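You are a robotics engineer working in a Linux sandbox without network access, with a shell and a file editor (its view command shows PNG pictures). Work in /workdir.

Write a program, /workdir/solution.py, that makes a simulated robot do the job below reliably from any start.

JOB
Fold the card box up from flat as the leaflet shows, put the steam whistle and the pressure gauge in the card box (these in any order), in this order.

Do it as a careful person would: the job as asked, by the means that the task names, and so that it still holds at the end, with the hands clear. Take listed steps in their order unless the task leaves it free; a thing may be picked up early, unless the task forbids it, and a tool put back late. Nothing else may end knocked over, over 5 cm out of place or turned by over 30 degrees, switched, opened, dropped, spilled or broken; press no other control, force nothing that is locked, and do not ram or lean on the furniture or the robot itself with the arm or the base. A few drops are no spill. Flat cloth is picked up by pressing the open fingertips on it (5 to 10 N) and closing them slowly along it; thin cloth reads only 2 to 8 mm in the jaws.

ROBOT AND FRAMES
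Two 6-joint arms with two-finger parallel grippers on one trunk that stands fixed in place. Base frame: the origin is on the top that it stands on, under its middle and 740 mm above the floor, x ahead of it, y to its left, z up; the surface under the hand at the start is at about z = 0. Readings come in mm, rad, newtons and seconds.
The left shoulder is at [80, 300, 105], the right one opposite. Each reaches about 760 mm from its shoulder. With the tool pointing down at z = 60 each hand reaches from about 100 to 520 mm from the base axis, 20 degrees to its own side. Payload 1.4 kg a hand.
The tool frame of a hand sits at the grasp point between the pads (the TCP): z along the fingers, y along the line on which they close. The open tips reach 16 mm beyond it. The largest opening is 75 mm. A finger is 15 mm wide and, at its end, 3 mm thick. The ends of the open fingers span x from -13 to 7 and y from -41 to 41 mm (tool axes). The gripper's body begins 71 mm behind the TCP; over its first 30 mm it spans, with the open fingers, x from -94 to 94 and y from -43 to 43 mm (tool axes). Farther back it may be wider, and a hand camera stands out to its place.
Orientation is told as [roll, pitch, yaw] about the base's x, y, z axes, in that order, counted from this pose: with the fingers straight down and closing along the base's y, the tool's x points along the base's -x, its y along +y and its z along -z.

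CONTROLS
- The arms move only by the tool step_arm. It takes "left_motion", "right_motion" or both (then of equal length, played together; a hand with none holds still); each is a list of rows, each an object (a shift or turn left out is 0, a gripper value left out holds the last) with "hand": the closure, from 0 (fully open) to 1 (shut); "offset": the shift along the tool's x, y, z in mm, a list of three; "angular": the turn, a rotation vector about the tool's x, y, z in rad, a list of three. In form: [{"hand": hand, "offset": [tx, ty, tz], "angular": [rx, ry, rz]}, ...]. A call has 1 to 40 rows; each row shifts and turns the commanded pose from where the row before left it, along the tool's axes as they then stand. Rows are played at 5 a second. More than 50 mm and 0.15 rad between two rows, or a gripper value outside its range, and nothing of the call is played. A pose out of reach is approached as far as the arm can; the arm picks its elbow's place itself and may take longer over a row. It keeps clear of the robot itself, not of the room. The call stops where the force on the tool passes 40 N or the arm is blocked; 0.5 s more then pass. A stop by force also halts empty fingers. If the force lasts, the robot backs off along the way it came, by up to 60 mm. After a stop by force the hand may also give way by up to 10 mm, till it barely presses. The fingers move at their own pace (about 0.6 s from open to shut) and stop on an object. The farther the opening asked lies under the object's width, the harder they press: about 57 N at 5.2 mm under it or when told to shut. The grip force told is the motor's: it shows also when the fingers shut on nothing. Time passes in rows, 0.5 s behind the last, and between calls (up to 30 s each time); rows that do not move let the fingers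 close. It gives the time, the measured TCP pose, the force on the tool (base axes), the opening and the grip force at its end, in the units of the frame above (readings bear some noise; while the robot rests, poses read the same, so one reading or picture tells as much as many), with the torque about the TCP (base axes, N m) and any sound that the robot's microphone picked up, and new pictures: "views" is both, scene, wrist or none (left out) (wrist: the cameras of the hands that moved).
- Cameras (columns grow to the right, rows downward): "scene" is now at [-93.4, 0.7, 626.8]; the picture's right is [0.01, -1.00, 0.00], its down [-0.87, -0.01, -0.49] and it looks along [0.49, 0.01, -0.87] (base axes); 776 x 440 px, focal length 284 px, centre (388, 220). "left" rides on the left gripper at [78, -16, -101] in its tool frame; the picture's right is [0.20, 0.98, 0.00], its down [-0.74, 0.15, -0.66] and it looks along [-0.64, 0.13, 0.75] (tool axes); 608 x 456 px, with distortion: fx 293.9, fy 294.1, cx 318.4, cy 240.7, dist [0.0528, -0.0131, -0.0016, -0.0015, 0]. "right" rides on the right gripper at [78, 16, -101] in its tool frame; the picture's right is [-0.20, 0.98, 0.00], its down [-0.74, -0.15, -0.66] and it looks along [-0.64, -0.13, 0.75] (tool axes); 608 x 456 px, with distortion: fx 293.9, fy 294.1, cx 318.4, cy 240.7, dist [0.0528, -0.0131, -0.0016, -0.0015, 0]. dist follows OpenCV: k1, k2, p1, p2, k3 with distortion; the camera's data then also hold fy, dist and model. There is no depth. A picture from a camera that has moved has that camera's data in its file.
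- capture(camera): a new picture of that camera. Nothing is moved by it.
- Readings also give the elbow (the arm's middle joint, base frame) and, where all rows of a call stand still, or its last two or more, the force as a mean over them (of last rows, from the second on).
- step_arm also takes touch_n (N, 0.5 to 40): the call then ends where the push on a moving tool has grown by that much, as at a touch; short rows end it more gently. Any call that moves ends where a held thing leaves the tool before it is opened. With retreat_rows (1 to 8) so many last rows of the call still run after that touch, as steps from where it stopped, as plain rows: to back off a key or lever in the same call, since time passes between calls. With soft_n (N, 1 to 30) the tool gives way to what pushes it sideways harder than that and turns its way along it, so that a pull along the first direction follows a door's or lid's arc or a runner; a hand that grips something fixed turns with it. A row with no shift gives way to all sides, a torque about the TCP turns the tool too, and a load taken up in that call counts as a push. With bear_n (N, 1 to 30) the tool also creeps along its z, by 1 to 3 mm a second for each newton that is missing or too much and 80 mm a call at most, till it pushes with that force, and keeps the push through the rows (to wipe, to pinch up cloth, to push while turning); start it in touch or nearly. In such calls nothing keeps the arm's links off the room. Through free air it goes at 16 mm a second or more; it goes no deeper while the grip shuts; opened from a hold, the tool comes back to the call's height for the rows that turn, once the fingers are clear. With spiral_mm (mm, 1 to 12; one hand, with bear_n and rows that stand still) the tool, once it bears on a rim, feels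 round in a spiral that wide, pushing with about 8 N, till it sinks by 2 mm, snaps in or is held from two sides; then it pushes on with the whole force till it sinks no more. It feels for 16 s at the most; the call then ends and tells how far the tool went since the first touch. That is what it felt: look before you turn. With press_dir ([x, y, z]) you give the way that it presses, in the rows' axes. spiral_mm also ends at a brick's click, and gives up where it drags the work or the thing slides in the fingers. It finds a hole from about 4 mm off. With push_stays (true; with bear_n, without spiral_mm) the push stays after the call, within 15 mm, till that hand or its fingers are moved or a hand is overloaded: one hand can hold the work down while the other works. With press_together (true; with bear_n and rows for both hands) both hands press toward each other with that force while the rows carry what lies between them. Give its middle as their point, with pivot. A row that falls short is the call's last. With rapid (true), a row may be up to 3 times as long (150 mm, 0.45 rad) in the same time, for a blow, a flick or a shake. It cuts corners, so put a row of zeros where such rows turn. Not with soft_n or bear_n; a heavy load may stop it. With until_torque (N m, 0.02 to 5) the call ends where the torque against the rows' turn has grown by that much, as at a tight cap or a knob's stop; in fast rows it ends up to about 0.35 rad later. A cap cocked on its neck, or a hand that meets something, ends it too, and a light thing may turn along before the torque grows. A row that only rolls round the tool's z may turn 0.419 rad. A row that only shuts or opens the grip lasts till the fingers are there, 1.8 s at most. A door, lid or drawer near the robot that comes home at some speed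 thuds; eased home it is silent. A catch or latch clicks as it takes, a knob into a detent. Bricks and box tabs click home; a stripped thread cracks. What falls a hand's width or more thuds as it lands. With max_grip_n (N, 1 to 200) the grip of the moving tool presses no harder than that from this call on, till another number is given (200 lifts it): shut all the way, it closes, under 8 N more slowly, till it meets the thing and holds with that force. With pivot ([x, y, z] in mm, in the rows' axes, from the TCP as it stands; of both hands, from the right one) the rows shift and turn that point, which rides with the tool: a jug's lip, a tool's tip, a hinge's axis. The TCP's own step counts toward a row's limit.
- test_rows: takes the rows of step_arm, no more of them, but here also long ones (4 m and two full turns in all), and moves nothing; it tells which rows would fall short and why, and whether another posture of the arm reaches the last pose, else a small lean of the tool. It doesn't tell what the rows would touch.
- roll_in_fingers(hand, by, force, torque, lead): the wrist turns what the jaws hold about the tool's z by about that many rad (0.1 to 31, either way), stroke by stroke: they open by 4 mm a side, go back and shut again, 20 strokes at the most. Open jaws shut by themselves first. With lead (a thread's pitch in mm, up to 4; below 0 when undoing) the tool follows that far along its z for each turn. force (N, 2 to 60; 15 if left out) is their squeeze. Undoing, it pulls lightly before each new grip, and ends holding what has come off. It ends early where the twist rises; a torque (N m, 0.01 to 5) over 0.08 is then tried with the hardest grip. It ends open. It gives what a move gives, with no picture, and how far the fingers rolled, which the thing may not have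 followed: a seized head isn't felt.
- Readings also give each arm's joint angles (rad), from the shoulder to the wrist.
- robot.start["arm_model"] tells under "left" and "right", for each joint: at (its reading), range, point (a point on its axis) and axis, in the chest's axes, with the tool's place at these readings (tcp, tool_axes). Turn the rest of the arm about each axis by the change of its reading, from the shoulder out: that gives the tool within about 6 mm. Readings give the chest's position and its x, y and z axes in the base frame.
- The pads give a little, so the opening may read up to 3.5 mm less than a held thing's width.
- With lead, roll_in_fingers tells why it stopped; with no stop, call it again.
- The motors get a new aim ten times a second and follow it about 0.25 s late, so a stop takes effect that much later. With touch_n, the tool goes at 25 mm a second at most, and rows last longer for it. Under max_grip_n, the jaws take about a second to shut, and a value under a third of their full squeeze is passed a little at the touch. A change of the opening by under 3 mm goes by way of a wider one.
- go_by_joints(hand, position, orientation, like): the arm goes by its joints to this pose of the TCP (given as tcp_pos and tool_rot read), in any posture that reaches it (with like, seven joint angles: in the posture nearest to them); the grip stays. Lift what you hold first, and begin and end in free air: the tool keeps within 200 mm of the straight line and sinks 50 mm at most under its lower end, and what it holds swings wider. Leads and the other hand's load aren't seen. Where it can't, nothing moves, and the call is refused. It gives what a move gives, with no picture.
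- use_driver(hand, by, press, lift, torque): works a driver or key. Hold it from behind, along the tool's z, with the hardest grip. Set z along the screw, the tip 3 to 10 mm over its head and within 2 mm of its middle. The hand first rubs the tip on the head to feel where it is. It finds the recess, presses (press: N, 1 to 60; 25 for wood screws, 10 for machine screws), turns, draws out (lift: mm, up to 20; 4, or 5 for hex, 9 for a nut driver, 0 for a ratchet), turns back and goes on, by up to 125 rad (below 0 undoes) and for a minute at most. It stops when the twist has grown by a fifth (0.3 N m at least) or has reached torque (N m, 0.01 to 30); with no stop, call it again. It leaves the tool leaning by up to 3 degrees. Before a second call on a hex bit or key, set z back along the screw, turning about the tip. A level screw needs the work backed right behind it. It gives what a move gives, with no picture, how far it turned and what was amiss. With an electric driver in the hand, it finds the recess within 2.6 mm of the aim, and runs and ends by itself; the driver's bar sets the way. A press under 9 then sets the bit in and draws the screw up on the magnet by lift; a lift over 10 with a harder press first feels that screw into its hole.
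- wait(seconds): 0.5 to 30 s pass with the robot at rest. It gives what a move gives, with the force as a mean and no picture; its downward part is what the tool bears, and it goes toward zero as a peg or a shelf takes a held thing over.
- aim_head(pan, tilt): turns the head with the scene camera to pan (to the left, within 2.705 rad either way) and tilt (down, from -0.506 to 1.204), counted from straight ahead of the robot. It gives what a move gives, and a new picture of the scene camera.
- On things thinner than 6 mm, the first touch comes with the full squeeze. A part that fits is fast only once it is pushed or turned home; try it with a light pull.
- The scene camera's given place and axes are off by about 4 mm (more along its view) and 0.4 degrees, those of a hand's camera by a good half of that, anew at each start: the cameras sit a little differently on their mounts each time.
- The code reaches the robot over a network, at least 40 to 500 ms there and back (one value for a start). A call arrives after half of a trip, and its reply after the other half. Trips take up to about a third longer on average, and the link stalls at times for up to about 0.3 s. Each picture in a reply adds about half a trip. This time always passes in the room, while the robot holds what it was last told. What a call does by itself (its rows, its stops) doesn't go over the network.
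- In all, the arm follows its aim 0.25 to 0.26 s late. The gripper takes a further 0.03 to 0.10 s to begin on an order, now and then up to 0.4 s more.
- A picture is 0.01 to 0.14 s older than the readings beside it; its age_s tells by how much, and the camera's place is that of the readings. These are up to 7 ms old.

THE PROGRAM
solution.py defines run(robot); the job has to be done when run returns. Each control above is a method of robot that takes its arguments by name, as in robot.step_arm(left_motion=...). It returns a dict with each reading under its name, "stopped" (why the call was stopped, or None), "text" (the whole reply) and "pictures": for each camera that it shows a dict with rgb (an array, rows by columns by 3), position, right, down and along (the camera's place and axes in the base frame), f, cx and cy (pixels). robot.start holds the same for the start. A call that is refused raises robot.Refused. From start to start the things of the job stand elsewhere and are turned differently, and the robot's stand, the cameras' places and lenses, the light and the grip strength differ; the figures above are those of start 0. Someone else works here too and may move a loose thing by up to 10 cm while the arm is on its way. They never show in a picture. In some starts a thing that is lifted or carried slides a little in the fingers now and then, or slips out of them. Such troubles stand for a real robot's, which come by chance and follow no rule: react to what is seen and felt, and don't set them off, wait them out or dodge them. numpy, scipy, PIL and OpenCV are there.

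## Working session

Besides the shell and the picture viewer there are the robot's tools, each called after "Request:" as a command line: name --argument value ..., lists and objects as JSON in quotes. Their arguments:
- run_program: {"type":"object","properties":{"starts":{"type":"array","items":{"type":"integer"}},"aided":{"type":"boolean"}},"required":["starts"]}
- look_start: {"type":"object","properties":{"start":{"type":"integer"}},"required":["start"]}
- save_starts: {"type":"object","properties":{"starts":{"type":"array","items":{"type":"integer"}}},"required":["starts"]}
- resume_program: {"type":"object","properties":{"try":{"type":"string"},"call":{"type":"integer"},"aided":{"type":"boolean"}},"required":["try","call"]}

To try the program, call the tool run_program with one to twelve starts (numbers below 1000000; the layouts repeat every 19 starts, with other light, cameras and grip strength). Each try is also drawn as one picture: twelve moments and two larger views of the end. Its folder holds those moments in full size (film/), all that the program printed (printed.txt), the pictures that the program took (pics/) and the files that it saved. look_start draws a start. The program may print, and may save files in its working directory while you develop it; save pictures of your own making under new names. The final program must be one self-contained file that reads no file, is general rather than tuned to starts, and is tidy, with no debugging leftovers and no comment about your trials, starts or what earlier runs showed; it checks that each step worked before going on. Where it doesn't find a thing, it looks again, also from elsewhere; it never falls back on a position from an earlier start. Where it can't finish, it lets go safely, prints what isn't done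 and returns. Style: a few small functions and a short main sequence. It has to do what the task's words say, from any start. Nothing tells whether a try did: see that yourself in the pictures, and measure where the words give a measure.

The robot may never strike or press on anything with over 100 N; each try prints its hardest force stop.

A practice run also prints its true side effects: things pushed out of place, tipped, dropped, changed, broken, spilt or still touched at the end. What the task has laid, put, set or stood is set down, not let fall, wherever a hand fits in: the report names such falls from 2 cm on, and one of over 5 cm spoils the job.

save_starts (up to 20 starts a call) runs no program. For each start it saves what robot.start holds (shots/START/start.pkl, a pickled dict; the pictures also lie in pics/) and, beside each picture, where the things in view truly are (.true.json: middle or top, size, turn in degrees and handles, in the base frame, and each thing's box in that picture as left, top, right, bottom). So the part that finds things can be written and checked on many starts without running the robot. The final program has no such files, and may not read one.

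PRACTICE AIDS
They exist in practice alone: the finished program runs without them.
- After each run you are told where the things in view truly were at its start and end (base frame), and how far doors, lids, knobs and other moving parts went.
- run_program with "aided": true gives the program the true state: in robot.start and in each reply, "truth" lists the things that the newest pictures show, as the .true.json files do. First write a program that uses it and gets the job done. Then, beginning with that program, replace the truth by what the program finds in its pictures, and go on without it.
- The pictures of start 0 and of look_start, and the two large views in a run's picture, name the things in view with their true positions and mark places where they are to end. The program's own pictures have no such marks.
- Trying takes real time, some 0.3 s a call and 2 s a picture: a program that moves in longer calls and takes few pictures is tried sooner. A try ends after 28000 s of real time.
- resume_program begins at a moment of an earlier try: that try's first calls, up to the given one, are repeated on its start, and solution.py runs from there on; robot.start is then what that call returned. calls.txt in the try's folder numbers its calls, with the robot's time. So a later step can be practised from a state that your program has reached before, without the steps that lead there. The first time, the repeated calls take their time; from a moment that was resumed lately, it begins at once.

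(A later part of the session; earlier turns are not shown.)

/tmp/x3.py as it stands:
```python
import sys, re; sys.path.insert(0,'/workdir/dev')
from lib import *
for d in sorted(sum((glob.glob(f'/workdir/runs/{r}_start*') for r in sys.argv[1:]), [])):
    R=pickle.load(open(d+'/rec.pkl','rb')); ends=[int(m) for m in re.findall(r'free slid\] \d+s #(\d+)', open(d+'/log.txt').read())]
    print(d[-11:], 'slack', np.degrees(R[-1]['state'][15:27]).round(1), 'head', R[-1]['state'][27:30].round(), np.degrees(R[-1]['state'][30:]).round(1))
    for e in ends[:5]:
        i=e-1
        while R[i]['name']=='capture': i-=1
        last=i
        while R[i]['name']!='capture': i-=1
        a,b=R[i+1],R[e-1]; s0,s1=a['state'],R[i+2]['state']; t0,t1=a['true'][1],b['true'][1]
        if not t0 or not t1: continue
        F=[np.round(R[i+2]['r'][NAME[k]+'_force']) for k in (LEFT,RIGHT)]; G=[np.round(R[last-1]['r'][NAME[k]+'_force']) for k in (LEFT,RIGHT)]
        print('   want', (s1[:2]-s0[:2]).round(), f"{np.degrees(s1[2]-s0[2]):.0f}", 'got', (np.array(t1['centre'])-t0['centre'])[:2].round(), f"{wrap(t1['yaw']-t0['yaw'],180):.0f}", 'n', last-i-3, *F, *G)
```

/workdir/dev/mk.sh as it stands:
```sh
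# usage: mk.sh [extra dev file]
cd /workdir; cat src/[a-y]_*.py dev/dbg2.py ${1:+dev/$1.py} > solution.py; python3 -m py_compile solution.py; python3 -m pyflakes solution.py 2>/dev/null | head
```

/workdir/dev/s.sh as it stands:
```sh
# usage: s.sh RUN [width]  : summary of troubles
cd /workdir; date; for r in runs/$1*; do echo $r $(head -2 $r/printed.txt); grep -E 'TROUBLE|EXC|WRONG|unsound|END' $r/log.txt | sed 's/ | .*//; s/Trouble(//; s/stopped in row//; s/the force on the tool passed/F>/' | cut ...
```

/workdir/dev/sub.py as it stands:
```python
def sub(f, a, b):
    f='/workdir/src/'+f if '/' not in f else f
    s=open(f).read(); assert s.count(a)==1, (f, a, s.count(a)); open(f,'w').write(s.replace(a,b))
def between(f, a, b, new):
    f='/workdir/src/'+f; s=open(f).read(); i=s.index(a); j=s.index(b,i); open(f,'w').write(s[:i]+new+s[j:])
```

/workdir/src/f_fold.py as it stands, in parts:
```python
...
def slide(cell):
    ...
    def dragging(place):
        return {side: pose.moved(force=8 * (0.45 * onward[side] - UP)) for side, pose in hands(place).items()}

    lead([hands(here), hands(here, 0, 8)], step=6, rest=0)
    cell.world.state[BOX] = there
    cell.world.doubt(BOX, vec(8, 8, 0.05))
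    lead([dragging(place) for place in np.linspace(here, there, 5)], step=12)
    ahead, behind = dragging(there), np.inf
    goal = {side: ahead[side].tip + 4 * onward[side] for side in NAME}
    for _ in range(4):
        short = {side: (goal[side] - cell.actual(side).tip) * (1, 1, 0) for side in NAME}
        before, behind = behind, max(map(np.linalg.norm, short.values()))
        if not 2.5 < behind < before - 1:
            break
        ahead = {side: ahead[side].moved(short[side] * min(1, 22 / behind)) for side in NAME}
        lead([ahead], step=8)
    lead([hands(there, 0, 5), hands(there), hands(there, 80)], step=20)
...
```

Request:
run_program --starts '[61,52,57,60,39,67,62,64]' --aided true

```text
start 61: the program ran to its end; ended at 168 s after 115 calls; force stops 0; side effects: none; picture: runs/052_start61/film.png
truly, at the start (base frame, mm): card box middle [265.0, -60.0, 2.0], turned -18.0 degrees; steam whistle middle [350.0, 212.0, 14.0], turned -61.0 degrees; card box inside top [267.0, -57.0, 3.0], turned -18.0 degrees; pressure gauge middle [383.0, -317.0, 12.0], turned 111.0 degrees; card box right front ear middle [351.0, -176.0, 2.0], turned to 0.0 degrees (shut 90.0, open 0.0); card box right inner wall middle [429.0, -113.0, 2.0], turned to 0.0 degrees (shut 90.0, open 0.0); card box right wall top middle [403.0, -105.0, 2.0], turned to 0.0 degrees (shut 90.0, open 0.0); card box right outer wall middle [377.0, -96.0, 2.0], turned to 0.0 degrees (shut 90.0, open 0.0); card box front wall middle [239.0, -142.0, 2.0], turned to 0.0 degrees (shut 90.0, open 0.0); card box right back ear middle [402.0, -16.0, 2.0], turned to 0.0 degrees (shut 90.0, open 0.0); box leaflet middle [568.0, -34.0, 133.0], turned -88.0 degrees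; card box back wall middle [292.0, 21.0, 2.0], turned to 0.0 degrees (shut 90.0, open 0.0); card box left back ear middle [180.0, 56.0, 2.0], turned to 0.0 degrees (shut 90.0, open 0.0); card box left front ear middle [128.0, -105.0, 2.0], turned to 0.0 degrees (shut 90.0, open 0.0); card box left outer wall middle [154.0, -24.0, 2.0], turned to 0.0 degrees (shut 90.0, open 0.0); card box left wall top middle [128.0, -16.0, 2.0], turned to 0.0 degrees (shut 90.0, open 0.0)
truly, at the end (base frame, mm): card box middle [259.0, -6.0, 2.0], turned -89.0 degrees; steam whistle middle [316.0, 336.0, 14.0], turned -90.0 degrees; card box inside top [263.0, -6.0, 3.0], turned -89.0 degrees; pressure gauge middle [383.0, -317.0, 12.0], turned 111.0 degrees; card box left inner wall middle [256.0, 165.0, 2.0], turned to 0.1 degrees (shut 90.0, open 0.0); card box right inner wall middle [261.0, -178.0, 2.0], turned to 0.1 degrees (shut 90.0, open 0.0); card box left wall top middle [257.0, 139.0, 2.0], turned to 0.2 degrees (shut 90.0, open 0.0); card box right wall top middle [261.0, -151.0, 2.0], turned to 0.1 degrees (shut 90.0, open 0.0); card box left back ear middle [341.0, 112.0, 2.0], turned to 0.6 degrees (shut 90.0, open 0.0); card box left outer wall middle [257.0, 111.0, 2.0], turned to -0.0 degrees (shut 90.0, open 0.0); card box right outer wall middle [261.0, -124.0, 2.0], turned to 0.0 degrees (shut 90.0, open 0.0); card box right back ear middle [345.0, -122.0, 2.0], turned to 0.7 degrees (shut 90.0, open 0.0); card box right front ear middle [176.0, -124.0, 2.0], turned to 0.5 degrees (shut 90.0, open 0.0); card box left front ear middle [173.0, 109.0, 2.0], turned to 0.5 degrees (shut 90.0, open 0.0); card box back wall middle [344.0, -5.0, 2.0], turned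 to 0.0 degrees (shut 90.0, open 0.0); card box front wall middle [173.0, -8.0, 2.0], turned to 0.1 degrees (shut 90.0, open 0.0)
truly, parts that move: card box right front ear turns from 90 (shut) to 0 (open) degrees: 0 at the start, 0 to 0.5 on the way, 0.5 at the end; card box right inner wall turns from 90 (shut) to 0 (open) degrees: 0 at the start, 0 to 0.1 on the way, 0.1 at the end; card box right wall top turns from 90 (shut) to 0 (open) degrees: 0 at the start, 0 to 0.1 on the way, 0.1 at the end; card box right outer wall turns from 90 (shut) to 0 (open) degrees: 0 at the start, 0 to 0.3 on the way, 0 at the end; card box front wall turns from 90 (shut) to 0 (open) degrees: 0 at the start, 0 to 0.1 on the way, 0.1 at the end; card box right back ear turns from 90 (shut) to 0 (open) degrees: 0 at the start, 0 to 1 on the way, 0.7 at the end; card box back wall turns from 90 (shut) to 0 (open) degrees: 0 at the start, -0.1 to 0.1 on the way, 0 at the end; card box left back ear turns from 90 (shut) to 0 (open) degrees: 0 at the start, 0 to 0.6 on the way, 0.6 at the end

start 52: the program ran to its end; ended at 128 s after 91 calls; force stops 0; side effects: none; picture: runs/052_start52/film.png
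truly, at the start (base frame, mm): card box middle [260.0, 81.0, 2.0], turned 125.0 degrees; steam whistle middle [446.0, 265.0, 14.0], turned 82.0 degrees; card box inside top [256.0, 78.0, 3.0], turned 125.0 degrees; pressure gauge middle [199.0, -224.0, 12.0], turned -82.0 degrees; card box right front ear middle [261.0, 225.0, 2.0], turned to 0.0 degrees (shut 90.0, open 0.0); card box front wall middle [330.0, 130.0, 2.0], turned to 0.0 degrees (shut 90.0, open 0.0); card box right outer wall middle [192.0, 176.0, 2.0], turned to 0.0 degrees (shut 90.0, open 0.0); card box left inner wall middle [359.0, -60.0, 2.0], turned to 0.0 degrees (shut 90.0, open 0.0); card box right wall top middle [176.0, 199.0, 2.0], turned to 0.0 degrees (shut 90.0, open 0.0); card box right inner wall middle [161.0, 221.0, 2.0], turned to 0.0 degrees (shut 90.0, open 0.0); card box left front ear middle [396.0, 34.0, 2.0], turned to 0.0 degrees (shut 90.0, open 0.0); card box left wall top middle [343.0, -38.0, 2.0], turned to 0.0 degrees (shut 90.0, open 0.0); card box left back ear middle [258.0, -64.0, 2.0], turned to 0.0 degrees (shut 90.0, open 0.0); box leaflet middle [570.0, -34.0, 133.0], turned -71.0 degrees; card box left outer wall middle [328.0, -15.0, 2.0], turned to 0.0 degrees (shut 90.0, open 0.0); card box right back ear middle [123.0, 127.0, 2.0], turned to 0.0 degrees (shut 90.0, open 0.0)
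truly, at the end (base frame, mm): card box middle [256.0, -1.0, 2.0], turned 92.0 degrees; steam whistle middle [446.0, 265.0, 14.0], turned 82.0 degrees; card box inside top [252.0, -1.0, 3.0], turned 92.0 degrees; pressure gauge middle [322.0, -337.0, 12.0], turned -129.0 degrees; card box left inner wall middle [262.0, -172.0, 2.0], turned to 0.1 degrees (shut 90.0, open 0.0); card box right inner wall middle [250.0, 171.0, 2.0], turned to 0.0 degrees (shut 90.0, open 0.0); card box left wall top middle [261.0, -145.0, 2.0], turned to 0.3 degrees (shut 90.0, open 0.0); card box right wall top middle [251.0, 144.0, 2.0], turned to 0.1 degrees (shut 90.0, open 0.0); card box right front ear middle [337.0, 119.0, 2.0], turned to 0.1 degrees (shut 90.0, open 0.0); card box left outer wall middle [260.0, -118.0, 2.0], turned to -0.0 degrees (shut 90.0, open 0.0); card box right outer wall middle [252.0, 117.0, 2.0], turned to -0.0 degrees (shut 90.0, open 0.0); card box left front ear middle [344.0, -115.0, 2.0], turned to 0.1 degrees (shut 90.0, open 0.0); card box left back ear middle [176.0, -120.0, 2.0], turned to 0.1 degrees (shut 90.0, open 0.0); card box right back ear middle [168.0, 113.0, 2.0], turned to 0.1 degrees (shut 90.0, open 0.0); card box front wall middle [342.0, 2.0, 2.0], turned to 0.2 degrees (shut 90.0, open 0.0); card box back wall middle [171.0, -4.0, 2.0], turned to 0.2 degrees (shut 90.0, open 0.0)
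truly, parts that move: card box right front ear turns from 90 (shut) to 0 (open) degrees: 0 at the start, 0 to 0.1 on the way, 0.1 at the end; card box front wall turns from 90 (shut) to 0 (open) degrees: 0 at the start, 0 to 0.2 on the way, 0.2 at the end; card box right outer wall turns from 90 (shut) to 0 (open) degrees: 0 at the start, 0 to 0.1 on the way, -0 at the end; card box left inner wall turns from 90 (shut) to 0 (open) degrees: 0 at the start, 0 to 0.1 on the way, 0.1 at the end; card box right wall top turns from 90 (shut) to 0 (open) degrees: 0 at the start, 0 to 0.1 on the way, 0.1 at the end; card box right inner wall turns from 90 (shut) to 0 (open) degrees: 0 at the start, 0 to 0 on the way, 0 at the end; card box left front ear turns from 90 (shut) to 0 (open) degrees: 0 at the start, 0 to 0.1 on the way, 0.1 at the end; card box left wall top turns from 90 (shut) to 0 (open) degrees: 0 at the start, 0 to 0.3 on the way, 0.3 at the end

start 57: the program ran to its end; ended at 55 s after 29 calls; force stops 0; side effects: none; picture: runs/052_start57/film.png
truly, at the start (base frame, mm): card box middle [286.0, -50.0, 2.0], turned -73.0 degrees; steam whistle middle [429.0, 269.0, 14.0], turned 179.0 degrees; card box inside top [290.0, -49.0, 3.0], turned -73.0 degrees; pressure gauge middle [302.0, -314.0, 12.0], turned -52.0 degrees; card box right inner wall middle [335.0, -214.0, 2.0], turned to 0.0 degrees (shut 90.0, open 0.0); card box right wall top middle [327.0, -189.0, 2.0], turned to 0.0 degrees (shut 90.0, open 0.0); card box right outer wall middle [319.0, -162.0, 2.0], turned to 0.0 degrees (shut 90.0, open 0.0); card box right back ear middle [400.0, -138.0, 2.0], turned to 0.0 degrees (shut 90.0, open 0.0); card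 box right front ear middle [238.0, -186.0, 2.0], turned to 0.0 degrees (shut 90.0, open 0.0); card box left back ear middle [333.0, 86.0, 2.0], turned to 0.0 degrees (shut 90.0, open 0.0); card box left inner wall middle [237.0, 115.0, 2.0], turned to 0.0 degrees (shut 90.0, open 0.0); card box left wall top middle [244.0, 89.0, 2.0], turned to 0.0 degrees (shut 90.0, open 0.0); card box back wall middle [368.0, -25.0, 2.0], turned to 0.0 degrees (shut 90.0, open 0.0); card box left outer wall middle [252.0, 63.0, 2.0], turned to 0.0 degrees (shut 90.0, open 0.0); card box front wall middle [204.0, -74.0, 2.0], turned to 0.0 degrees (shut 90.0, open 0.0); box leaflet middle [605.0, 37.0, 133.0], turned -88.0 degrees
truly, at the end (base frame, mm): card box middle [260.0, -2.0, 2.0], turned -86.0 degrees; steam whistle middle [429.0, 269.0, 14.0], turned 179.0 degrees; card box inside top [264.0, -2.0, 3.0], turned -86.0 degrees; pressure gauge middle [302.0, -314.0, 12.0], turned -52.0 degrees; card box left inner wall middle [250.0, 169.0, 2.0], turned to 0.1 degrees (shut 90.0, open 0.0); card box right inner wall middle [271.0, -174.0, 2.0], turned to 0.1 degrees (shut 90.0, open 0.0); card box left wall top middle [252.0, 142.0, 2.0], turned to 0.8 degrees (shut 90.0, open 0.0); card box right wall top middle [269.0, -147.0, 2.0], turned to 0.1 degrees (shut 90.0, open 0.0); card box left back ear middle [337.0, 119.0, 2.0], turned to 0.1 degrees (shut 90.0, open 0.0); card box left outer wall middle [253.0, 115.0, 2.0], turned to -0.0 degrees (shut 90.0, open 0.0); card box right outer wall middle [268.0, -120.0, 2.0], turned to 0.1 degrees (shut 90.0, open 0.0); card box right back ear middle [352.0, -114.0, 2.0], turned to 0.1 degrees (shut 90.0, open 0.0); card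 box right front ear middle [183.0, -124.0, 2.0], turned to 0.1 degrees (shut 90.0, open 0.0); card box left front ear middle [169.0, 109.0, 2.0], turned to 0.1 degrees (shut 90.0, open 0.0); card box back wall middle [346.0, 3.0, 2.0], turned to 0.1 degrees (shut 90.0, open 0.0); card box front wall middle [175.0, -8.0, 2.0], turned to 0.1 degrees (shut 90.0, open 0.0)
truly, parts that move: card box right inner wall turns from 90 (shut) to 0 (open) degrees: 0 at the start, 0 to 0.1 on the way, 0.1 at the end; card box right wall top turns from 90 (shut) to 0 (open) degrees: 0 at the start, 0 to 0.1 on the way, 0.1 at the end; card box right outer wall turns from 90 (shut) to 0 (open) degrees: 0 at the start, 0 to 0.1 on the way, 0.1 at the end; card box right back ear turns from 90 (shut) to 0 (open) degrees: 0 at the start, 0 to 0.1 on the way, 0.1 at the end; card box right front ear turns from 90 (shut) to 0 (open) degrees: 0 at the start, 0 to 0.1 on the way, 0.1 at the end; card box left back ear turns from 90 (shut) to 0 (open) degrees: 0 at the start, 0 to 0.1 on the way, 0.1 at the end; card box left inner wall turns from 90 (shut) to 0 (open) degrees: 0 at the start, 0 to 0.1 on the way, 0.1 at the end; card box left wall top turns from 90 (shut) to 0 (open) degrees: 0 at the start, 0 to 0.8 on the way, 0.8 at the end

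start 60: the program ran to its end; ended at 123 s after 82 calls; force stops 0; side effects: none; picture: runs/052_start60/film.png
truly, at the start (base frame, mm): card box middle [313.0, 13.0, 2.0], turned 117.0 degrees; steam whistle middle [263.0, 331.0, 14.0], turned -137.0 degrees; card box inside top [310.0, 11.0, 3.0], turned 117.0 degrees; pressure gauge middle [306.0, -239.0, 12.0], turned 147.0 degrees; card box right front ear middle [336.0, 155.0, 2.0], turned to 0.0 degrees (shut 90.0, open 0.0); card box left inner wall middle [391.0, -140.0, 2.0], turned to 0.0 degrees (shut 90.0, open 0.0); card box left wall top middle [379.0, -116.0, 2.0], turned to 0.0 degrees (shut 90.0, open 0.0); card box left back ear middle [291.0, -129.0, 2.0], turned to 0.0 degrees (shut 90.0, open 0.0); card box right inner wall middle [236.0, 166.0, 2.0], turned to 0.0 degrees (shut 90.0, open 0.0); card box left outer wall middle [366.0, -92.0, 2.0], turned to 0.0 degrees (shut 90.0, open 0.0); card box right wall top middle [248.0, 142.0, 2.0], turned to 0.0 degrees (shut 90.0, open 0.0); card box right outer wall middle [260.0, 118.0, 2.0], turned to 0.0 degrees (shut 90.0, open 0.0); card box front wall middle [390.0, 52.0, 2.0], turned to 0.0 degrees (shut 90.0, open 0.0); card box left front ear middle [441.0, -53.0, 2.0], turned to 0.0 degrees (shut 90.0, open 0.0); box leaflet middle [590.0, 96.0, 133.0], turned -87.0 degrees; card box right back ear middle [185.0, 79.0, 2.0], turned to 0.0 degrees (shut 90.0, open 0.0)
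truly, at the end (base frame, mm): card box middle [273.0, -2.0, 2.0], turned 94.0 degrees; steam whistle middle [263.0, 331.0, 14.0], turned -137.0 degrees; card box inside top [269.0, -3.0, 3.0], turned 94.0 degrees; pressure gauge middle [327.0, -331.0, 12.0], turned 133.0 degrees; card box left inner wall middle [284.0, -174.0, 2.0], turned to 0.0 degrees (shut 90.0, open 0.0); card box right inner wall middle [262.0, 169.0, 2.0], turned to 0.0 degrees (shut 90.0, open 0.0); card box left wall top middle [282.0, -147.0, 2.0], turned to 0.0 degrees (shut 90.0, open 0.0); card box right wall top middle [264.0, 142.0, 2.0], turned to 0.2 degrees (shut 90.0, open 0.0); card box left outer wall middle [280.0, -120.0, 2.0], turned to -0.0 degrees (shut 90.0, open 0.0); card box right front ear middle [350.0, 119.0, 2.0], turned to 0.1 degrees (shut 90.0, open 0.0); card box right outer wall middle [266.0, 115.0, 2.0], turned to -0.0 degrees (shut 90.0, open 0.0); card box left front ear middle [365.0, -114.0, 2.0], turned to 0.1 degrees (shut 90.0, open 0.0); card box left back ear middle [196.0, -124.0, 2.0], turned to 0.2 degrees (shut 90.0, open 0.0); card box right back ear middle [182.0, 109.0, 2.0], turned to 0.1 degrees (shut 90.0, open 0.0); card box front wall middle [359.0, 3.0, 2.0], turned to 0.1 degrees (shut 90.0, open 0.0); card box back wall middle [188.0, -8.0, 2.0], turned to 0.1 degrees (shut 90.0, open 0.0)
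truly, parts that move: card box right front ear turns from 90 (shut) to 0 (open) degrees: 0 at the start, 0 to 0.1 on the way, 0.1 at the end; card box left inner wall turns from 90 (shut) to 0 (open) degrees: 0 at the start, 0 to 0 on the way, 0 at the end; card box left wall top turns from 90 (shut) to 0 (open) degrees: 0 at the start, 0 to 0 on the way, 0 at the end; card box left back ear turns from 90 (shut) to 0 (open) degrees: 0 at the start, 0 to 0.2 on the way, 0.2 at the end; card box right inner wall turns from 90 (shut) to 0 (open) degrees: 0 at the start, 0 to 0 on the way, 0 at the end; card box left outer wall turns from 90 (shut) to 0 (open) degrees: 0 at the start, 0 to 0.1 on the way, -0 at the end; card box right wall top turns from 90 (shut) to 0 (open) degrees: 0 at the start, 0 to 0.2 on the way, 0.2 at the end; card box right outer wall turns from 90 (shut) to 0 (open) degrees: 0 at the start, 0 to 0 on the way, -0 at the end

start 39: the program ran to its end; ended at 147 s after 75 calls; force stops 0; side effects: none; picture: runs/052_start39/film.png
truly, at the start (base frame, mm): card box middle [372.0, -99.0, 2.0], turned -112.0 degrees; steam whistle middle [199.0, 165.0, 14.0], turned 126.0 degrees; card box inside top [376.0, -101.0, 3.0], turned -112.0 degrees; pressure gauge middle [307.0, -394.0, 12.0], turned 142.0 degrees; card box right back ear middle [407.0, -239.0, 2.0], turned to 0.0 degrees (shut 90.0, open 0.0); card box right inner wall middle [308.0, -259.0, 2.0], turned to 0.0 degrees (shut 90.0, open 0.0); card box right wall top middle [318.0, -234.0, 2.0], turned to 0.0 degrees (shut 90.0, open 0.0); card box right outer wall middle [328.0, -208.0, 2.0], turned to 0.0 degrees (shut 90.0, open 0.0); card box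 back wall middle [452.0, -131.0, 2.0], turned to -0.0 degrees (shut 90.0, open 0.0); card box right front ear middle [250.0, -176.0, 2.0], turned to 0.0 degrees (shut 90.0, open 0.0); card box left inner wall middle [436.0, 60.0, 2.0], turned to 0.0 degrees (shut 90.0, open 0.0); card box front wall middle [293.0, -67.0, 2.0], turned to 0.0 degrees (shut 90.0, open 0.0); card box left wall top middle [426.0, 35.0, 2.0], turned to 0.0 degrees (shut 90.0, open 0.0); card box left front ear middle [337.0, 41.0, 2.0], turned to 0.0 degrees (shut 90.0, open 0.0); box leaflet middle [609.0, -69.0, 133.0], turned -95.0 degrees; card box left outer wall middle [416.0, 10.0, 2.0], turned to 0.0 degrees (shut 90.0, open 0.0)
truly, at the end (base frame, mm): card box middle [268.0, -5.0, 2.0], turned -92.0 degrees; steam whistle middle [323.0, 340.0, 14.0], turned 88.0 degrees; card box inside top [272.0, -5.0, 3.0], turned -92.0 degrees; pressure gauge middle [307.0, -394.0, 12.0], turned 142.0 degrees; card box left inner wall middle [276.0, 167.0, 2.0], turned to 0.0 degrees (shut 90.0, open 0.0); card box right inner wall middle [261.0, -176.0, 2.0], turned to 0.0 degrees (shut 90.0, open 0.0); card box left wall top middle [274.0, 140.0, 2.0], turned to 0.1 degrees (shut 90.0, open 0.0); card box right wall top middle [262.0, -149.0, 2.0], turned to 0.2 degrees (shut 90.0, open 0.0); card box left outer wall middle [273.0, 113.0, 2.0], turned to -0.0 degrees (shut 90.0, open 0.0); card box right outer wall middle [263.0, -122.0, 2.0], turned to 0.0 degrees (shut 90.0, open 0.0); card box right back ear middle [348.0, -125.0, 2.0], turned to 0.0 degrees (shut 90.0, open 0.0); card box left back ear middle [358.0, 108.0, 2.0], turned to 0.1 degrees (shut 90.0, open 0.0); card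 box left front ear middle [189.0, 116.0, 2.0], turned to 0.0 degrees (shut 90.0, open 0.0); card box right front ear middle [179.0, -118.0, 2.0], turned to 0.1 degrees (shut 90.0, open 0.0); card box back wall middle [354.0, -8.0, 2.0], turned to 0.2 degrees (shut 90.0, open 0.0); card box front wall middle [183.0, -1.0, 2.0], turned to 0.1 degrees (shut 90.0, open 0.0)
truly, parts that move: card box right back ear turns from 90 (shut) to 0 (open) degrees: 0 at the start, 0 to 0 on the way, 0 at the end; card box right inner wall turns from 90 (shut) to 0 (open) degrees: 0 at the start, 0 to 0 on the way, 0 at the end; card box right wall top turns from 90 (shut) to 0 (open) degrees: 0 at the start, 0 to 0.2 on the way, 0.2 at the end; card box right outer wall turns from 90 (shut) to 0 (open) degrees: 0 at the start, 0 to 0 on the way, 0 at the end; card box back wall turns from 90 (shut) to 0 (open) degrees: -0 at the start, -0 to 0.2 on the way, 0.2 at the end; card box right front ear turns from 90 (shut) to 0 (open) degrees: 0 at the start, 0 to 0.1 on the way, 0.1 at the end; card box left inner wall turns from 90 (shut) to 0 (open) degrees: 0 at the start, 0 to 0 on the way, 0 at the end; card box front wall turns from 90 (shut) to 0 (open) degrees: 0 at the start, 0 to 0.1 on the way, 0.1 at the end

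start 67: the program ran to its end; ended at 103 s after 49 calls; force stops 0; side effects: none; picture: runs/052_start67/film.png
truly, at the start (base frame, mm): card box middle [266.0, -48.0, 2.0], turned 77.0 degrees; steam whistle middle [401.0, 269.0, 14.0], turned 136.0 degrees; card box inside top [262.0, -47.0, 3.0], turned 77.0 degrees; pressure gauge middle [406.0, -393.0, 12.0], turned 114.0 degrees; card box left front ear middle [322.0, -181.0, 2.0], turned to 0.0 degrees (shut 90.0, open 0.0); card box left inner wall middle [227.0, -216.0, 2.0], turned to 0.0 degrees (shut 90.0, open 0.0); card box right inner wall middle [305.0, 119.0, 2.0], turned to 0.0 degrees (shut 90.0, open 0.0); card box left wall top middle [234.0, -189.0, 2.0], turned to 0.0 degrees (shut 90.0, open 0.0); card box left outer wall middle [240.0, -163.0, 2.0], turned to 0.0 degrees (shut 90.0, open 0.0); card box right wall top middle [299.0, 93.0, 2.0], turned to 0.0 degrees (shut 90.0, open 0.0); card box front wall middle [350.0, -68.0, 2.0], turned to 0.0 degrees (shut 90.0, open 0.0); card box right front ear middle [375.0, 47.0, 2.0], turned to 0.0 degrees (shut 90.0, open 0.0); card box right outer wall middle [293.0, 66.0, 2.0], turned to 0.0 degrees (shut 90.0, open 0.0); card box right back ear middle [210.0, 84.0, 2.0], turned to 0.0 degrees (shut 90.0, open 0.0); card box left back ear middle [158.0, -143.0, 2.0], turned to 0.0 degrees (shut 90.0, open 0.0); box leaflet middle [588.0, 1.0, 133.0], turned -91.0 degrees
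truly, at the end (base frame, mm): card box middle [267.0, -3.0, 2.0], turned 87.0 degrees; steam whistle middle [314.0, 339.0, 14.0], turned 93.0 degrees; card box inside top [263.0, -3.0, 3.0], turned 87.0 degrees; pressure gauge middle [406.0, -393.0, 12.0], turned 114.0 degrees; card box left inner wall middle [259.0, -175.0, 2.0], turned to 0.1 degrees (shut 90.0, open 0.0); card box right inner wall middle [275.0, 168.0, 2.0], turned to 0.1 degrees (shut 90.0, open 0.0); card box left wall top middle [260.0, -148.0, 2.0], turned to 0.2 degrees (shut 90.0, open 0.0); card box right wall top middle [273.0, 141.0, 2.0], turned to 0.3 degrees (shut 90.0, open 0.0); card box left front ear middle [346.0, -124.0, 2.0], turned to 0.1 degrees (shut 90.0, open 0.0); card box left outer wall middle [262.0, -121.0, 2.0], turned to 0.0 degrees (shut 90.0, open 0.0); card box right outer wall middle [272.0, 114.0, 2.0], turned to -0.0 degrees (shut 90.0, open 0.0); card box right front ear middle [356.0, 110.0, 2.0], turned to 0.1 degrees (shut 90.0, open 0.0); card box right back ear middle [188.0, 117.0, 2.0], turned to 0.1 degrees (shut 90.0, open 0.0); card box left back ear middle [177.0, -116.0, 2.0], turned to 0.1 degrees (shut 90.0, open 0.0); card box front wall middle [352.0, -7.0, 2.0], turned to 0.1 degrees (shut 90.0, open 0.0); card box back wall middle [181.0, 1.0, 2.0], turned to 0.1 degrees (shut 90.0, open 0.0)
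truly, parts that move: card box left front ear turns from 90 (shut) to 0 (open) degrees: 0 at the start, 0 to 0.1 on the way, 0.1 at the end; card box left inner wall turns from 90 (shut) to 0 (open) degrees: 0 at the start, 0 to 0.1 on the way, 0.1 at the end; card box right inner wall turns from 90 (shut) to 0 (open) degrees: 0 at the start, 0 to 0.1 on the way, 0.1 at the end; card box left wall top turns from 90 (shut) to 0 (open) degrees: 0 at the start, 0 to 0.2 on the way, 0.2 at the end; card box left outer wall turns from 90 (shut) to 0 (open) degrees: 0 at the start, 0 to 0 on the way, 0 at the end; card box right wall top turns from 90 (shut) to 0 (open) degrees: 0 at the start, 0 to 0.3 on the way, 0.3 at the end; card box front wall turns from 90 (shut) to 0 (open) degrees: 0 at the start, 0 to 0.1 on the way, 0.1 at the end; card box right front ear turns from 90 (shut) to 0 (open) degrees: 0 at the start, 0 to 0.1 on the way, 0.1 at the end

start 62: the program ran to its end; ended at 85 s after 43 calls; force stops 0; side effects: none; picture: runs/052_start62/film.png
truly, at the start (base frame, mm): card box middle [319.0, 90.0, 2.0], turned -61.0 degrees; steam whistle middle [224.0, 328.0, 14.0], turned 126.0 degrees; card box inside top [322.0, 92.0, 3.0], turned -61.0 degrees; pressure gauge middle [380.0, -356.0, 12.0], turned -128.0 degrees; card box left back ear middle [336.0, 233.0, 2.0], turned to 0.0 degrees (shut 90.0, open 0.0); card box back wall middle [394.0, 132.0, 2.0], turned to 0.0 degrees (shut 90.0, open 0.0); card box left wall top middle [249.0, 217.0, 2.0], turned to 0.0 degrees (shut 90.0, open 0.0); card box left outer wall middle [262.0, 193.0, 2.0], turned to 0.0 degrees (shut 90.0, open 0.0); card box left inner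 wall middle [236.0, 241.0, 2.0], turned to 0.0 degrees (shut 90.0, open 0.0); card box right inner wall middle [401.0, -60.0, 2.0], turned to 0.0 degrees (shut 90.0, open 0.0); card box left front ear middle [188.0, 152.0, 2.0], turned to 0.0 degrees (shut 90.0, open 0.0); card box right wall top middle [389.0, -37.0, 2.0], turned to 0.0 degrees (shut 90.0, open 0.0); card box right front ear middle [301.0, -53.0, 2.0], turned to 0.0 degrees (shut 90.0, open 0.0); card box right back ear middle [449.0, 29.0, 2.0], turned to 0.0 degrees (shut 90.0, open 0.0); card box right outer wall middle [375.0, -13.0, 2.0], turned to 0.0 degrees (shut 90.0, open 0.0); card box front wall middle [244.0, 49.0, 2.0], turned to 0.0 degrees (shut 90.0, open 0.0)
truly, at the end (base frame, mm): card box middle [266.0, 1.0, 2.0], turned -87.0 degrees; steam whistle middle [224.0, 328.0, 14.0], turned 126.0 degrees; card box inside top [270.0, 1.0, 3.0], turned -87.0 degrees; pressure gauge middle [380.0, -356.0, 12.0], turned -128.0 degrees; card box right inner wall middle [275.0, -171.0, 2.0], turned to 0.0 degrees (shut 90.0, open 0.0); card box left inner wall middle [256.0, 172.0, 2.0], turned to 0.0 degrees (shut 90.0, open 0.0); card box right wall top middle [274.0, -144.0, 2.0], turned to 0.1 degrees (shut 90.0, open 0.0); card box left wall top middle [257.0, 145.0, 2.0], turned to 0.5 degrees (shut 90.0, open 0.0); card box left back ear middle [343.0, 122.0, 2.0], turned to 0.7 degrees (shut 90.0, open 0.0); card box right outer wall middle [272.0, -117.0, 2.0], turned to -0.0 degrees (shut 90.0, open 0.0); card box left outer wall middle [259.0, 118.0, 2.0], turned to -0.0 degrees (shut 90.0, open 0.0); card box right back ear middle [356.0, -111.0, 2.0], turned to 0.0 degrees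 (shut 90.0, open 0.0); card box right front ear middle [188.0, -121.0, 2.0], turned to 0.8 degrees (shut 90.0, open 0.0); card box left front ear middle [175.0, 113.0, 2.0], turned to 0.1 degrees (shut 90.0, open 0.0); card box back wall middle [351.0, 6.0, 2.0], turned to 0.1 degrees (shut 90.0, open 0.0); card box front wall middle [180.0, -4.0, 2.0], turned to 0.0 degrees (shut 90.0, open 0.0)
truly, parts that move: card box left back ear turns from 90 (shut) to 0 (open) degrees: 0 at the start, 0 to 0.7 on the way, 0.7 at the end; card box back wall turns from 90 (shut) to 0 (open) degrees: 0 at the start, 0 to 0.1 on the way, 0.1 at the end; card box left wall top turns from 90 (shut) to 0 (open) degrees: 0 at the start, 0 to 0.5 on the way, 0.5 at the end; card box left outer wall turns from 90 (shut) to 0 (open) degrees: 0 at the start, 0 to 0.1 on the way, -0 at the end; card box left inner wall turns from 90 (shut) to 0 (open) degrees: 0 at the start, 0 to 0 on the way, 0 at the end; card box right inner wall turns from 90 (shut) to 0 (open) degrees: 0 at the start, -0.1 to 0 on the way, 0 at the end; card box left front ear turns from 90 (shut) to 0 (open) degrees: 0 at the start, 0 to 0.1 on the way, 0.1 at the end; card box right wall top turns from 90 (shut) to 0 (open) degrees: 0 at the start, -0.1 to 0.1 on the way, 0.1 at the end

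start 64: the program ran to its end; ended at 132 s after 100 calls; force stops 0; side effects: none; picture: runs/052_start64/film.png
truly, at the start (base frame, mm): card box middle [302.0, 149.0, 2.0], turned 120.0 degrees; steam whistle middle [466.0, 448.0, 14.0], turned -116.0 degrees; card box inside top [298.0, 147.0, 3.0], turned 120.0 degrees; pressure gauge middle [217.0, -71.0, 12.0], turned 55.0 degrees; card box right front ear middle [316.0, 293.0, 2.0], turned to 0.0 degrees (shut 90.0, open 0.0); card box front wall middle [376.0, 192.0, 2.0], turned to 0.0 degrees (shut 90.0, open 0.0); card box right outer wall middle [243.0, 251.0, 2.0], turned to 0.0 degrees (shut 90.0, open 0.0); card box right wall top middle [229.0, 274.0, 2.0], turned to 0.0 degrees (shut 90.0, open 0.0); card box right inner wall middle [215.0, 298.0, 2.0], turned to 0.0 degrees (shut 90.0, open 0.0); card box left front ear middle [434.0, 91.0, 2.0], turned to 0.0 degrees (shut 90.0, open 0.0); card box right back ear middle [170.0, 208.0, 2.0], turned to 0.0 degrees (shut 90.0, open 0.0); card box left outer wall middle [361.0, 48.0, 2.0], turned to 0.0 degrees (shut 90.0, open 0.0); box leaflet middle [618.0, 121.0, 133.0], turned -93.0 degrees; card box back wall middle [228.0, 106.0, 2.0], turned to 0.0 degrees (shut 90.0, open 0.0); card box left wall top middle [375.0, 24.0, 2.0], turned to 0.0 degrees (shut 90.0, open 0.0); card box left inner wall middle [388.0, 1.0, 2.0], turned to 0.0 degrees (shut 90.0, open 0.0)
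truly, at the end (base frame, mm): card box middle [263.0, 0.0, 2.0], turned 92.0 degrees; steam whistle middle [466.0, 448.0, 14.0], turned -116.0 degrees; card box inside top [259.0, 0.0, 3.0], turned 92.0 degrees; pressure gauge middle [329.0, -346.0, 12.0], turned 46.0 degrees; card box left inner wall middle [268.0, -172.0, 2.0], turned to 0.0 degrees (shut 90.0, open 0.0); card box right inner wall middle [258.0, 171.0, 2.0], turned to 0.0 degrees (shut 90.0, open 0.0); card box left wall top middle [267.0, -145.0, 2.0], turned to 0.1 degrees (shut 90.0, open 0.0); card box right wall top middle [259.0, 144.0, 2.0], turned to 0.3 degrees (shut 90.0, open 0.0); card box left outer wall middle [266.0, -118.0, 2.0], turned to -0.0 degrees (shut 90.0, open 0.0); card box right outer wall middle [260.0, 117.0, 2.0], turned to -0.0 degrees (shut 90.0, open 0.0); card box left front ear middle [351.0, -115.0, 2.0], turned to 0.1 degrees (shut 90.0, open 0.0); card box right front ear middle [344.0, 119.0, 2.0], turned to 0.1 degrees (shut 90.0, open 0.0); card box left back ear middle [182.0, -119.0, 2.0], turned to 0.0 degrees (shut 90.0, open 0.0); card box right back ear middle [176.0, 114.0, 2.0], turned to 0.1 degrees (shut 90.0, open 0.0); card box front wall middle [349.0, 2.0, 2.0], turned to 0.1 degrees (shut 90.0, open 0.0); card box back wall middle [177.0, -3.0, 2.0], turned to 0.1 degrees (shut 90.0, open 0.0)
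truly, parts that move: card box right front ear turns from 90 (shut) to 0 (open) degrees: 0 at the start, 0 to 0.1 on the way, 0.1 at the end; card box front wall turns from 90 (shut) to 0 (open) degrees: 0 at the start, 0 to 0.1 on the way, 0.1 at the end; card box right outer wall turns from 90 (shut) to 0 (open) degrees: 0 at the start, 0 to 0 on the way, -0 at the end; card box right wall top turns from 90 (shut) to 0 (open) degrees: 0 at the start, 0 to 0.3 on the way, 0.3 at the end; card box right inner wall turns from 90 (shut) to 0 (open) degrees: 0 at the start, 0 to 0 on the way, 0 at the end; card box left front ear turns from 90 (shut) to 0 (open) degrees: 0 at the start, 0 to 0.1 on the way, 0.1 at the end; card box right back ear turns from 90 (shut) to 0 (open) degrees: 0 at the start, 0 to 0.1 on the way, 0.1 at the end; card box left outer wall turns from 90 (shut) to 0 (open) degrees: 0 at the start, 0 to 0.1 on the way, -0 at the end
```

```bash
cd /workdir; python3 /tmp/x3.py 052 | sed 's/\. / /g; s/\.\]/]/g' | grep -v "^$" | cut -c1-110; sh dev/s.sh 052 150 5 | grep -v END
```

```text
052_start39 slack [-0.6  0.3  0.1  2.1  2.2 -2.1  0.6  1.4 -0.8  1.1  0.8  0.9] head [ 1  2 -7] [ 0.1  0.1 -0.
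   want [-112   93] 22 got [-94  88] 16 n 2 [ 4 -3  8] [ 4 -3 10] [ 4 -2 10] [ 4 -1  9]
   want [-14   6] 6 got [-10   6] 4 n 1 [ 4 -2  6] [ 2 -2 13] [ 4 -2  6] [ 3 -4 13]
052_start52 slack [-1.4 -0.1  0.5 -0.3 -1.8  2.9  2.5 -2   1.6 -4.5  2.2  0.4] head [ 3 -6  3] [ 0.2  0.2 -0.5
   want [  2 -85] -34 got [ -2 -75] -28 n 2 [-3  5 12] [2 4 7] [-4  9 15] [-0  1 10]
   want [-1 -7] -8 got [-2 -7] -5 n 2 [-6  2 10] [5 2 8] [-7  5 15] [ 4 -1 10]
052_start57 slack [-0.2  1  -0.6 -0.2  1.6 -0.9  2  -2.4  1.8 -4.1  1.7  3 ] head [-0 -3 -1] [ 0.2 -0  -0.3]
   want [-30  50] -17 got [-26  48] -13 n 3 [ 1 -4 10] [ 4 -3  7] [-0 -2 11] [ 3 -7 12]
052_start60 slack [ 0.5  0.1  0.3  0.9  1.1 -2.1 -1   0.2  0.6  1.9 -1.7  3.4] head [-2  1 -1] [-0.2 -0.1  0 ]
   want [-29  -8] -19 got [-16 -11] -14 n 1 [-3  2  7] [ 4 -2  8] [-0 -1  7] [ 5 -1  9]
   want [-12   2] -5 got [-5  2] -1 n 1 [ 4 -2 10] [5 1 8] [ 1 -3  9] [5 1 8]
052_start61 slack [-3.9  0.9  0   3  -1.9 -2.6  3.5 -2.2  1.6 -5.4  1   0.3] head [ 3 -3 14] [-0.2 -0.5 -1.8]
   want [-4 58] -34 got [ 1 46] -20 n 2 [-4 -0 10] [ 4 -1  6] [-7 -1 11] [ 3 -1  8]
   want [-7 10] -34 got [-4  7] -24 n 2 [-5 -0  9] [ 3 -1  6] [-7  3 12] [ 2 -5 12]
   want [-4  2] -29 got [-3 -1] -22 n 3 [-4  1 10] [ 4 -0  9] [-6  4 15] [ 2 -4 13]
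   want [-1  2] -8 got [0 1] -3 n 2 [-6  1 10] [ 4 -1  8] [-7  3 12] [ 4 -2  9]
   want [-1  0] -5 got [0 1] -2 n 3 [-6  2 10] [5 0 8] [-7  3 13] [ 3 -2 11]
052_start62 slack [-0.7  0.5 -0.2  0.7 -0.5  0.8 -1.3  0.1  0.5  1.3 -1.2 -1.9] head [ 0  0 -6] [-0.1  0.3 -0.
   want [-60 -90] -28 got [-50 -88] -24 n 2 [-0  3  9] [3 2 9] [2 2 8] [4 3 9]
   want [-7 -1] -5 got [-3 -1] -2 n 2 [-1  2 11] [5 1 8] [-3  4 12] [6 1 7]
052_start64 slack [ 1.6 -0.3  0.2 -1   2.6  1.2  0.2  0.9 -0.2  0.6  1.7 -0.9] head [ 1 -1 -1] [-0.1  0.3 -0 ]
   want [ -42 -151] -30 got [ -30 -141] -26 n 2 [-2  6 12] [2 5 8] [ 2  6 12] [ 1  1 11]
   want [-12  -8] -4 got [-9 -8] -2 n 1 [ 2  3 11] [3 2 6] [ 2  5 10] [3 3 9]
052_start67 slack [-0.7  0.4  0.2  2   1.7  2  -1.8  2.9 -1.6  3.7 -0.1 -5 ] head [-1  2 -1] [-0   0.1  0.1]
   want [-2 48] 13 got [ 1 45] 10 n 1 [ 2 -4  9] [-2 -4  8] [ 3 -4  9] [-2 -5  7]
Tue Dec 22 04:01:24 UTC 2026
runs/052_start39
runs/052_start52
[TROUBLE Moved() pick_up>come_above] 38s #30
runs/052_start57
runs/052_start60
[TROUBLE Moved('the box has moved') slide>look] 81s #46
runs/052_start61
runs/052_start62
runs/052_start64
runs/052_start67
```

```bash
cd /workdir; python3 - <<'E'
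import sys; sys.path.insert(0,'dev')
from sub import *
sub('f_fold.py','ahead[side].tip + 4 * onward[side]','ahead[side].tip + 7 * onward[side]')
E
sh dev/mk.sh; python3 dev/dry.py 12 2>&1 | tail -5
```

```text
12 88 lines; 260 calls 23 s
   [plan 11 left h90 p15 g75 [320.  340.    4.7]] 2s #8 
   [plan 30 right h130 p28 g65 [ 320.  -340.     3.9]] 17s #27 
   [plan 25 left h90 p15 g75 [288.    0.    3.1]] 215s #230 
   [plan 31 right h50 p15 g75 [237.    0.   -0.4]] 232s #261 
```

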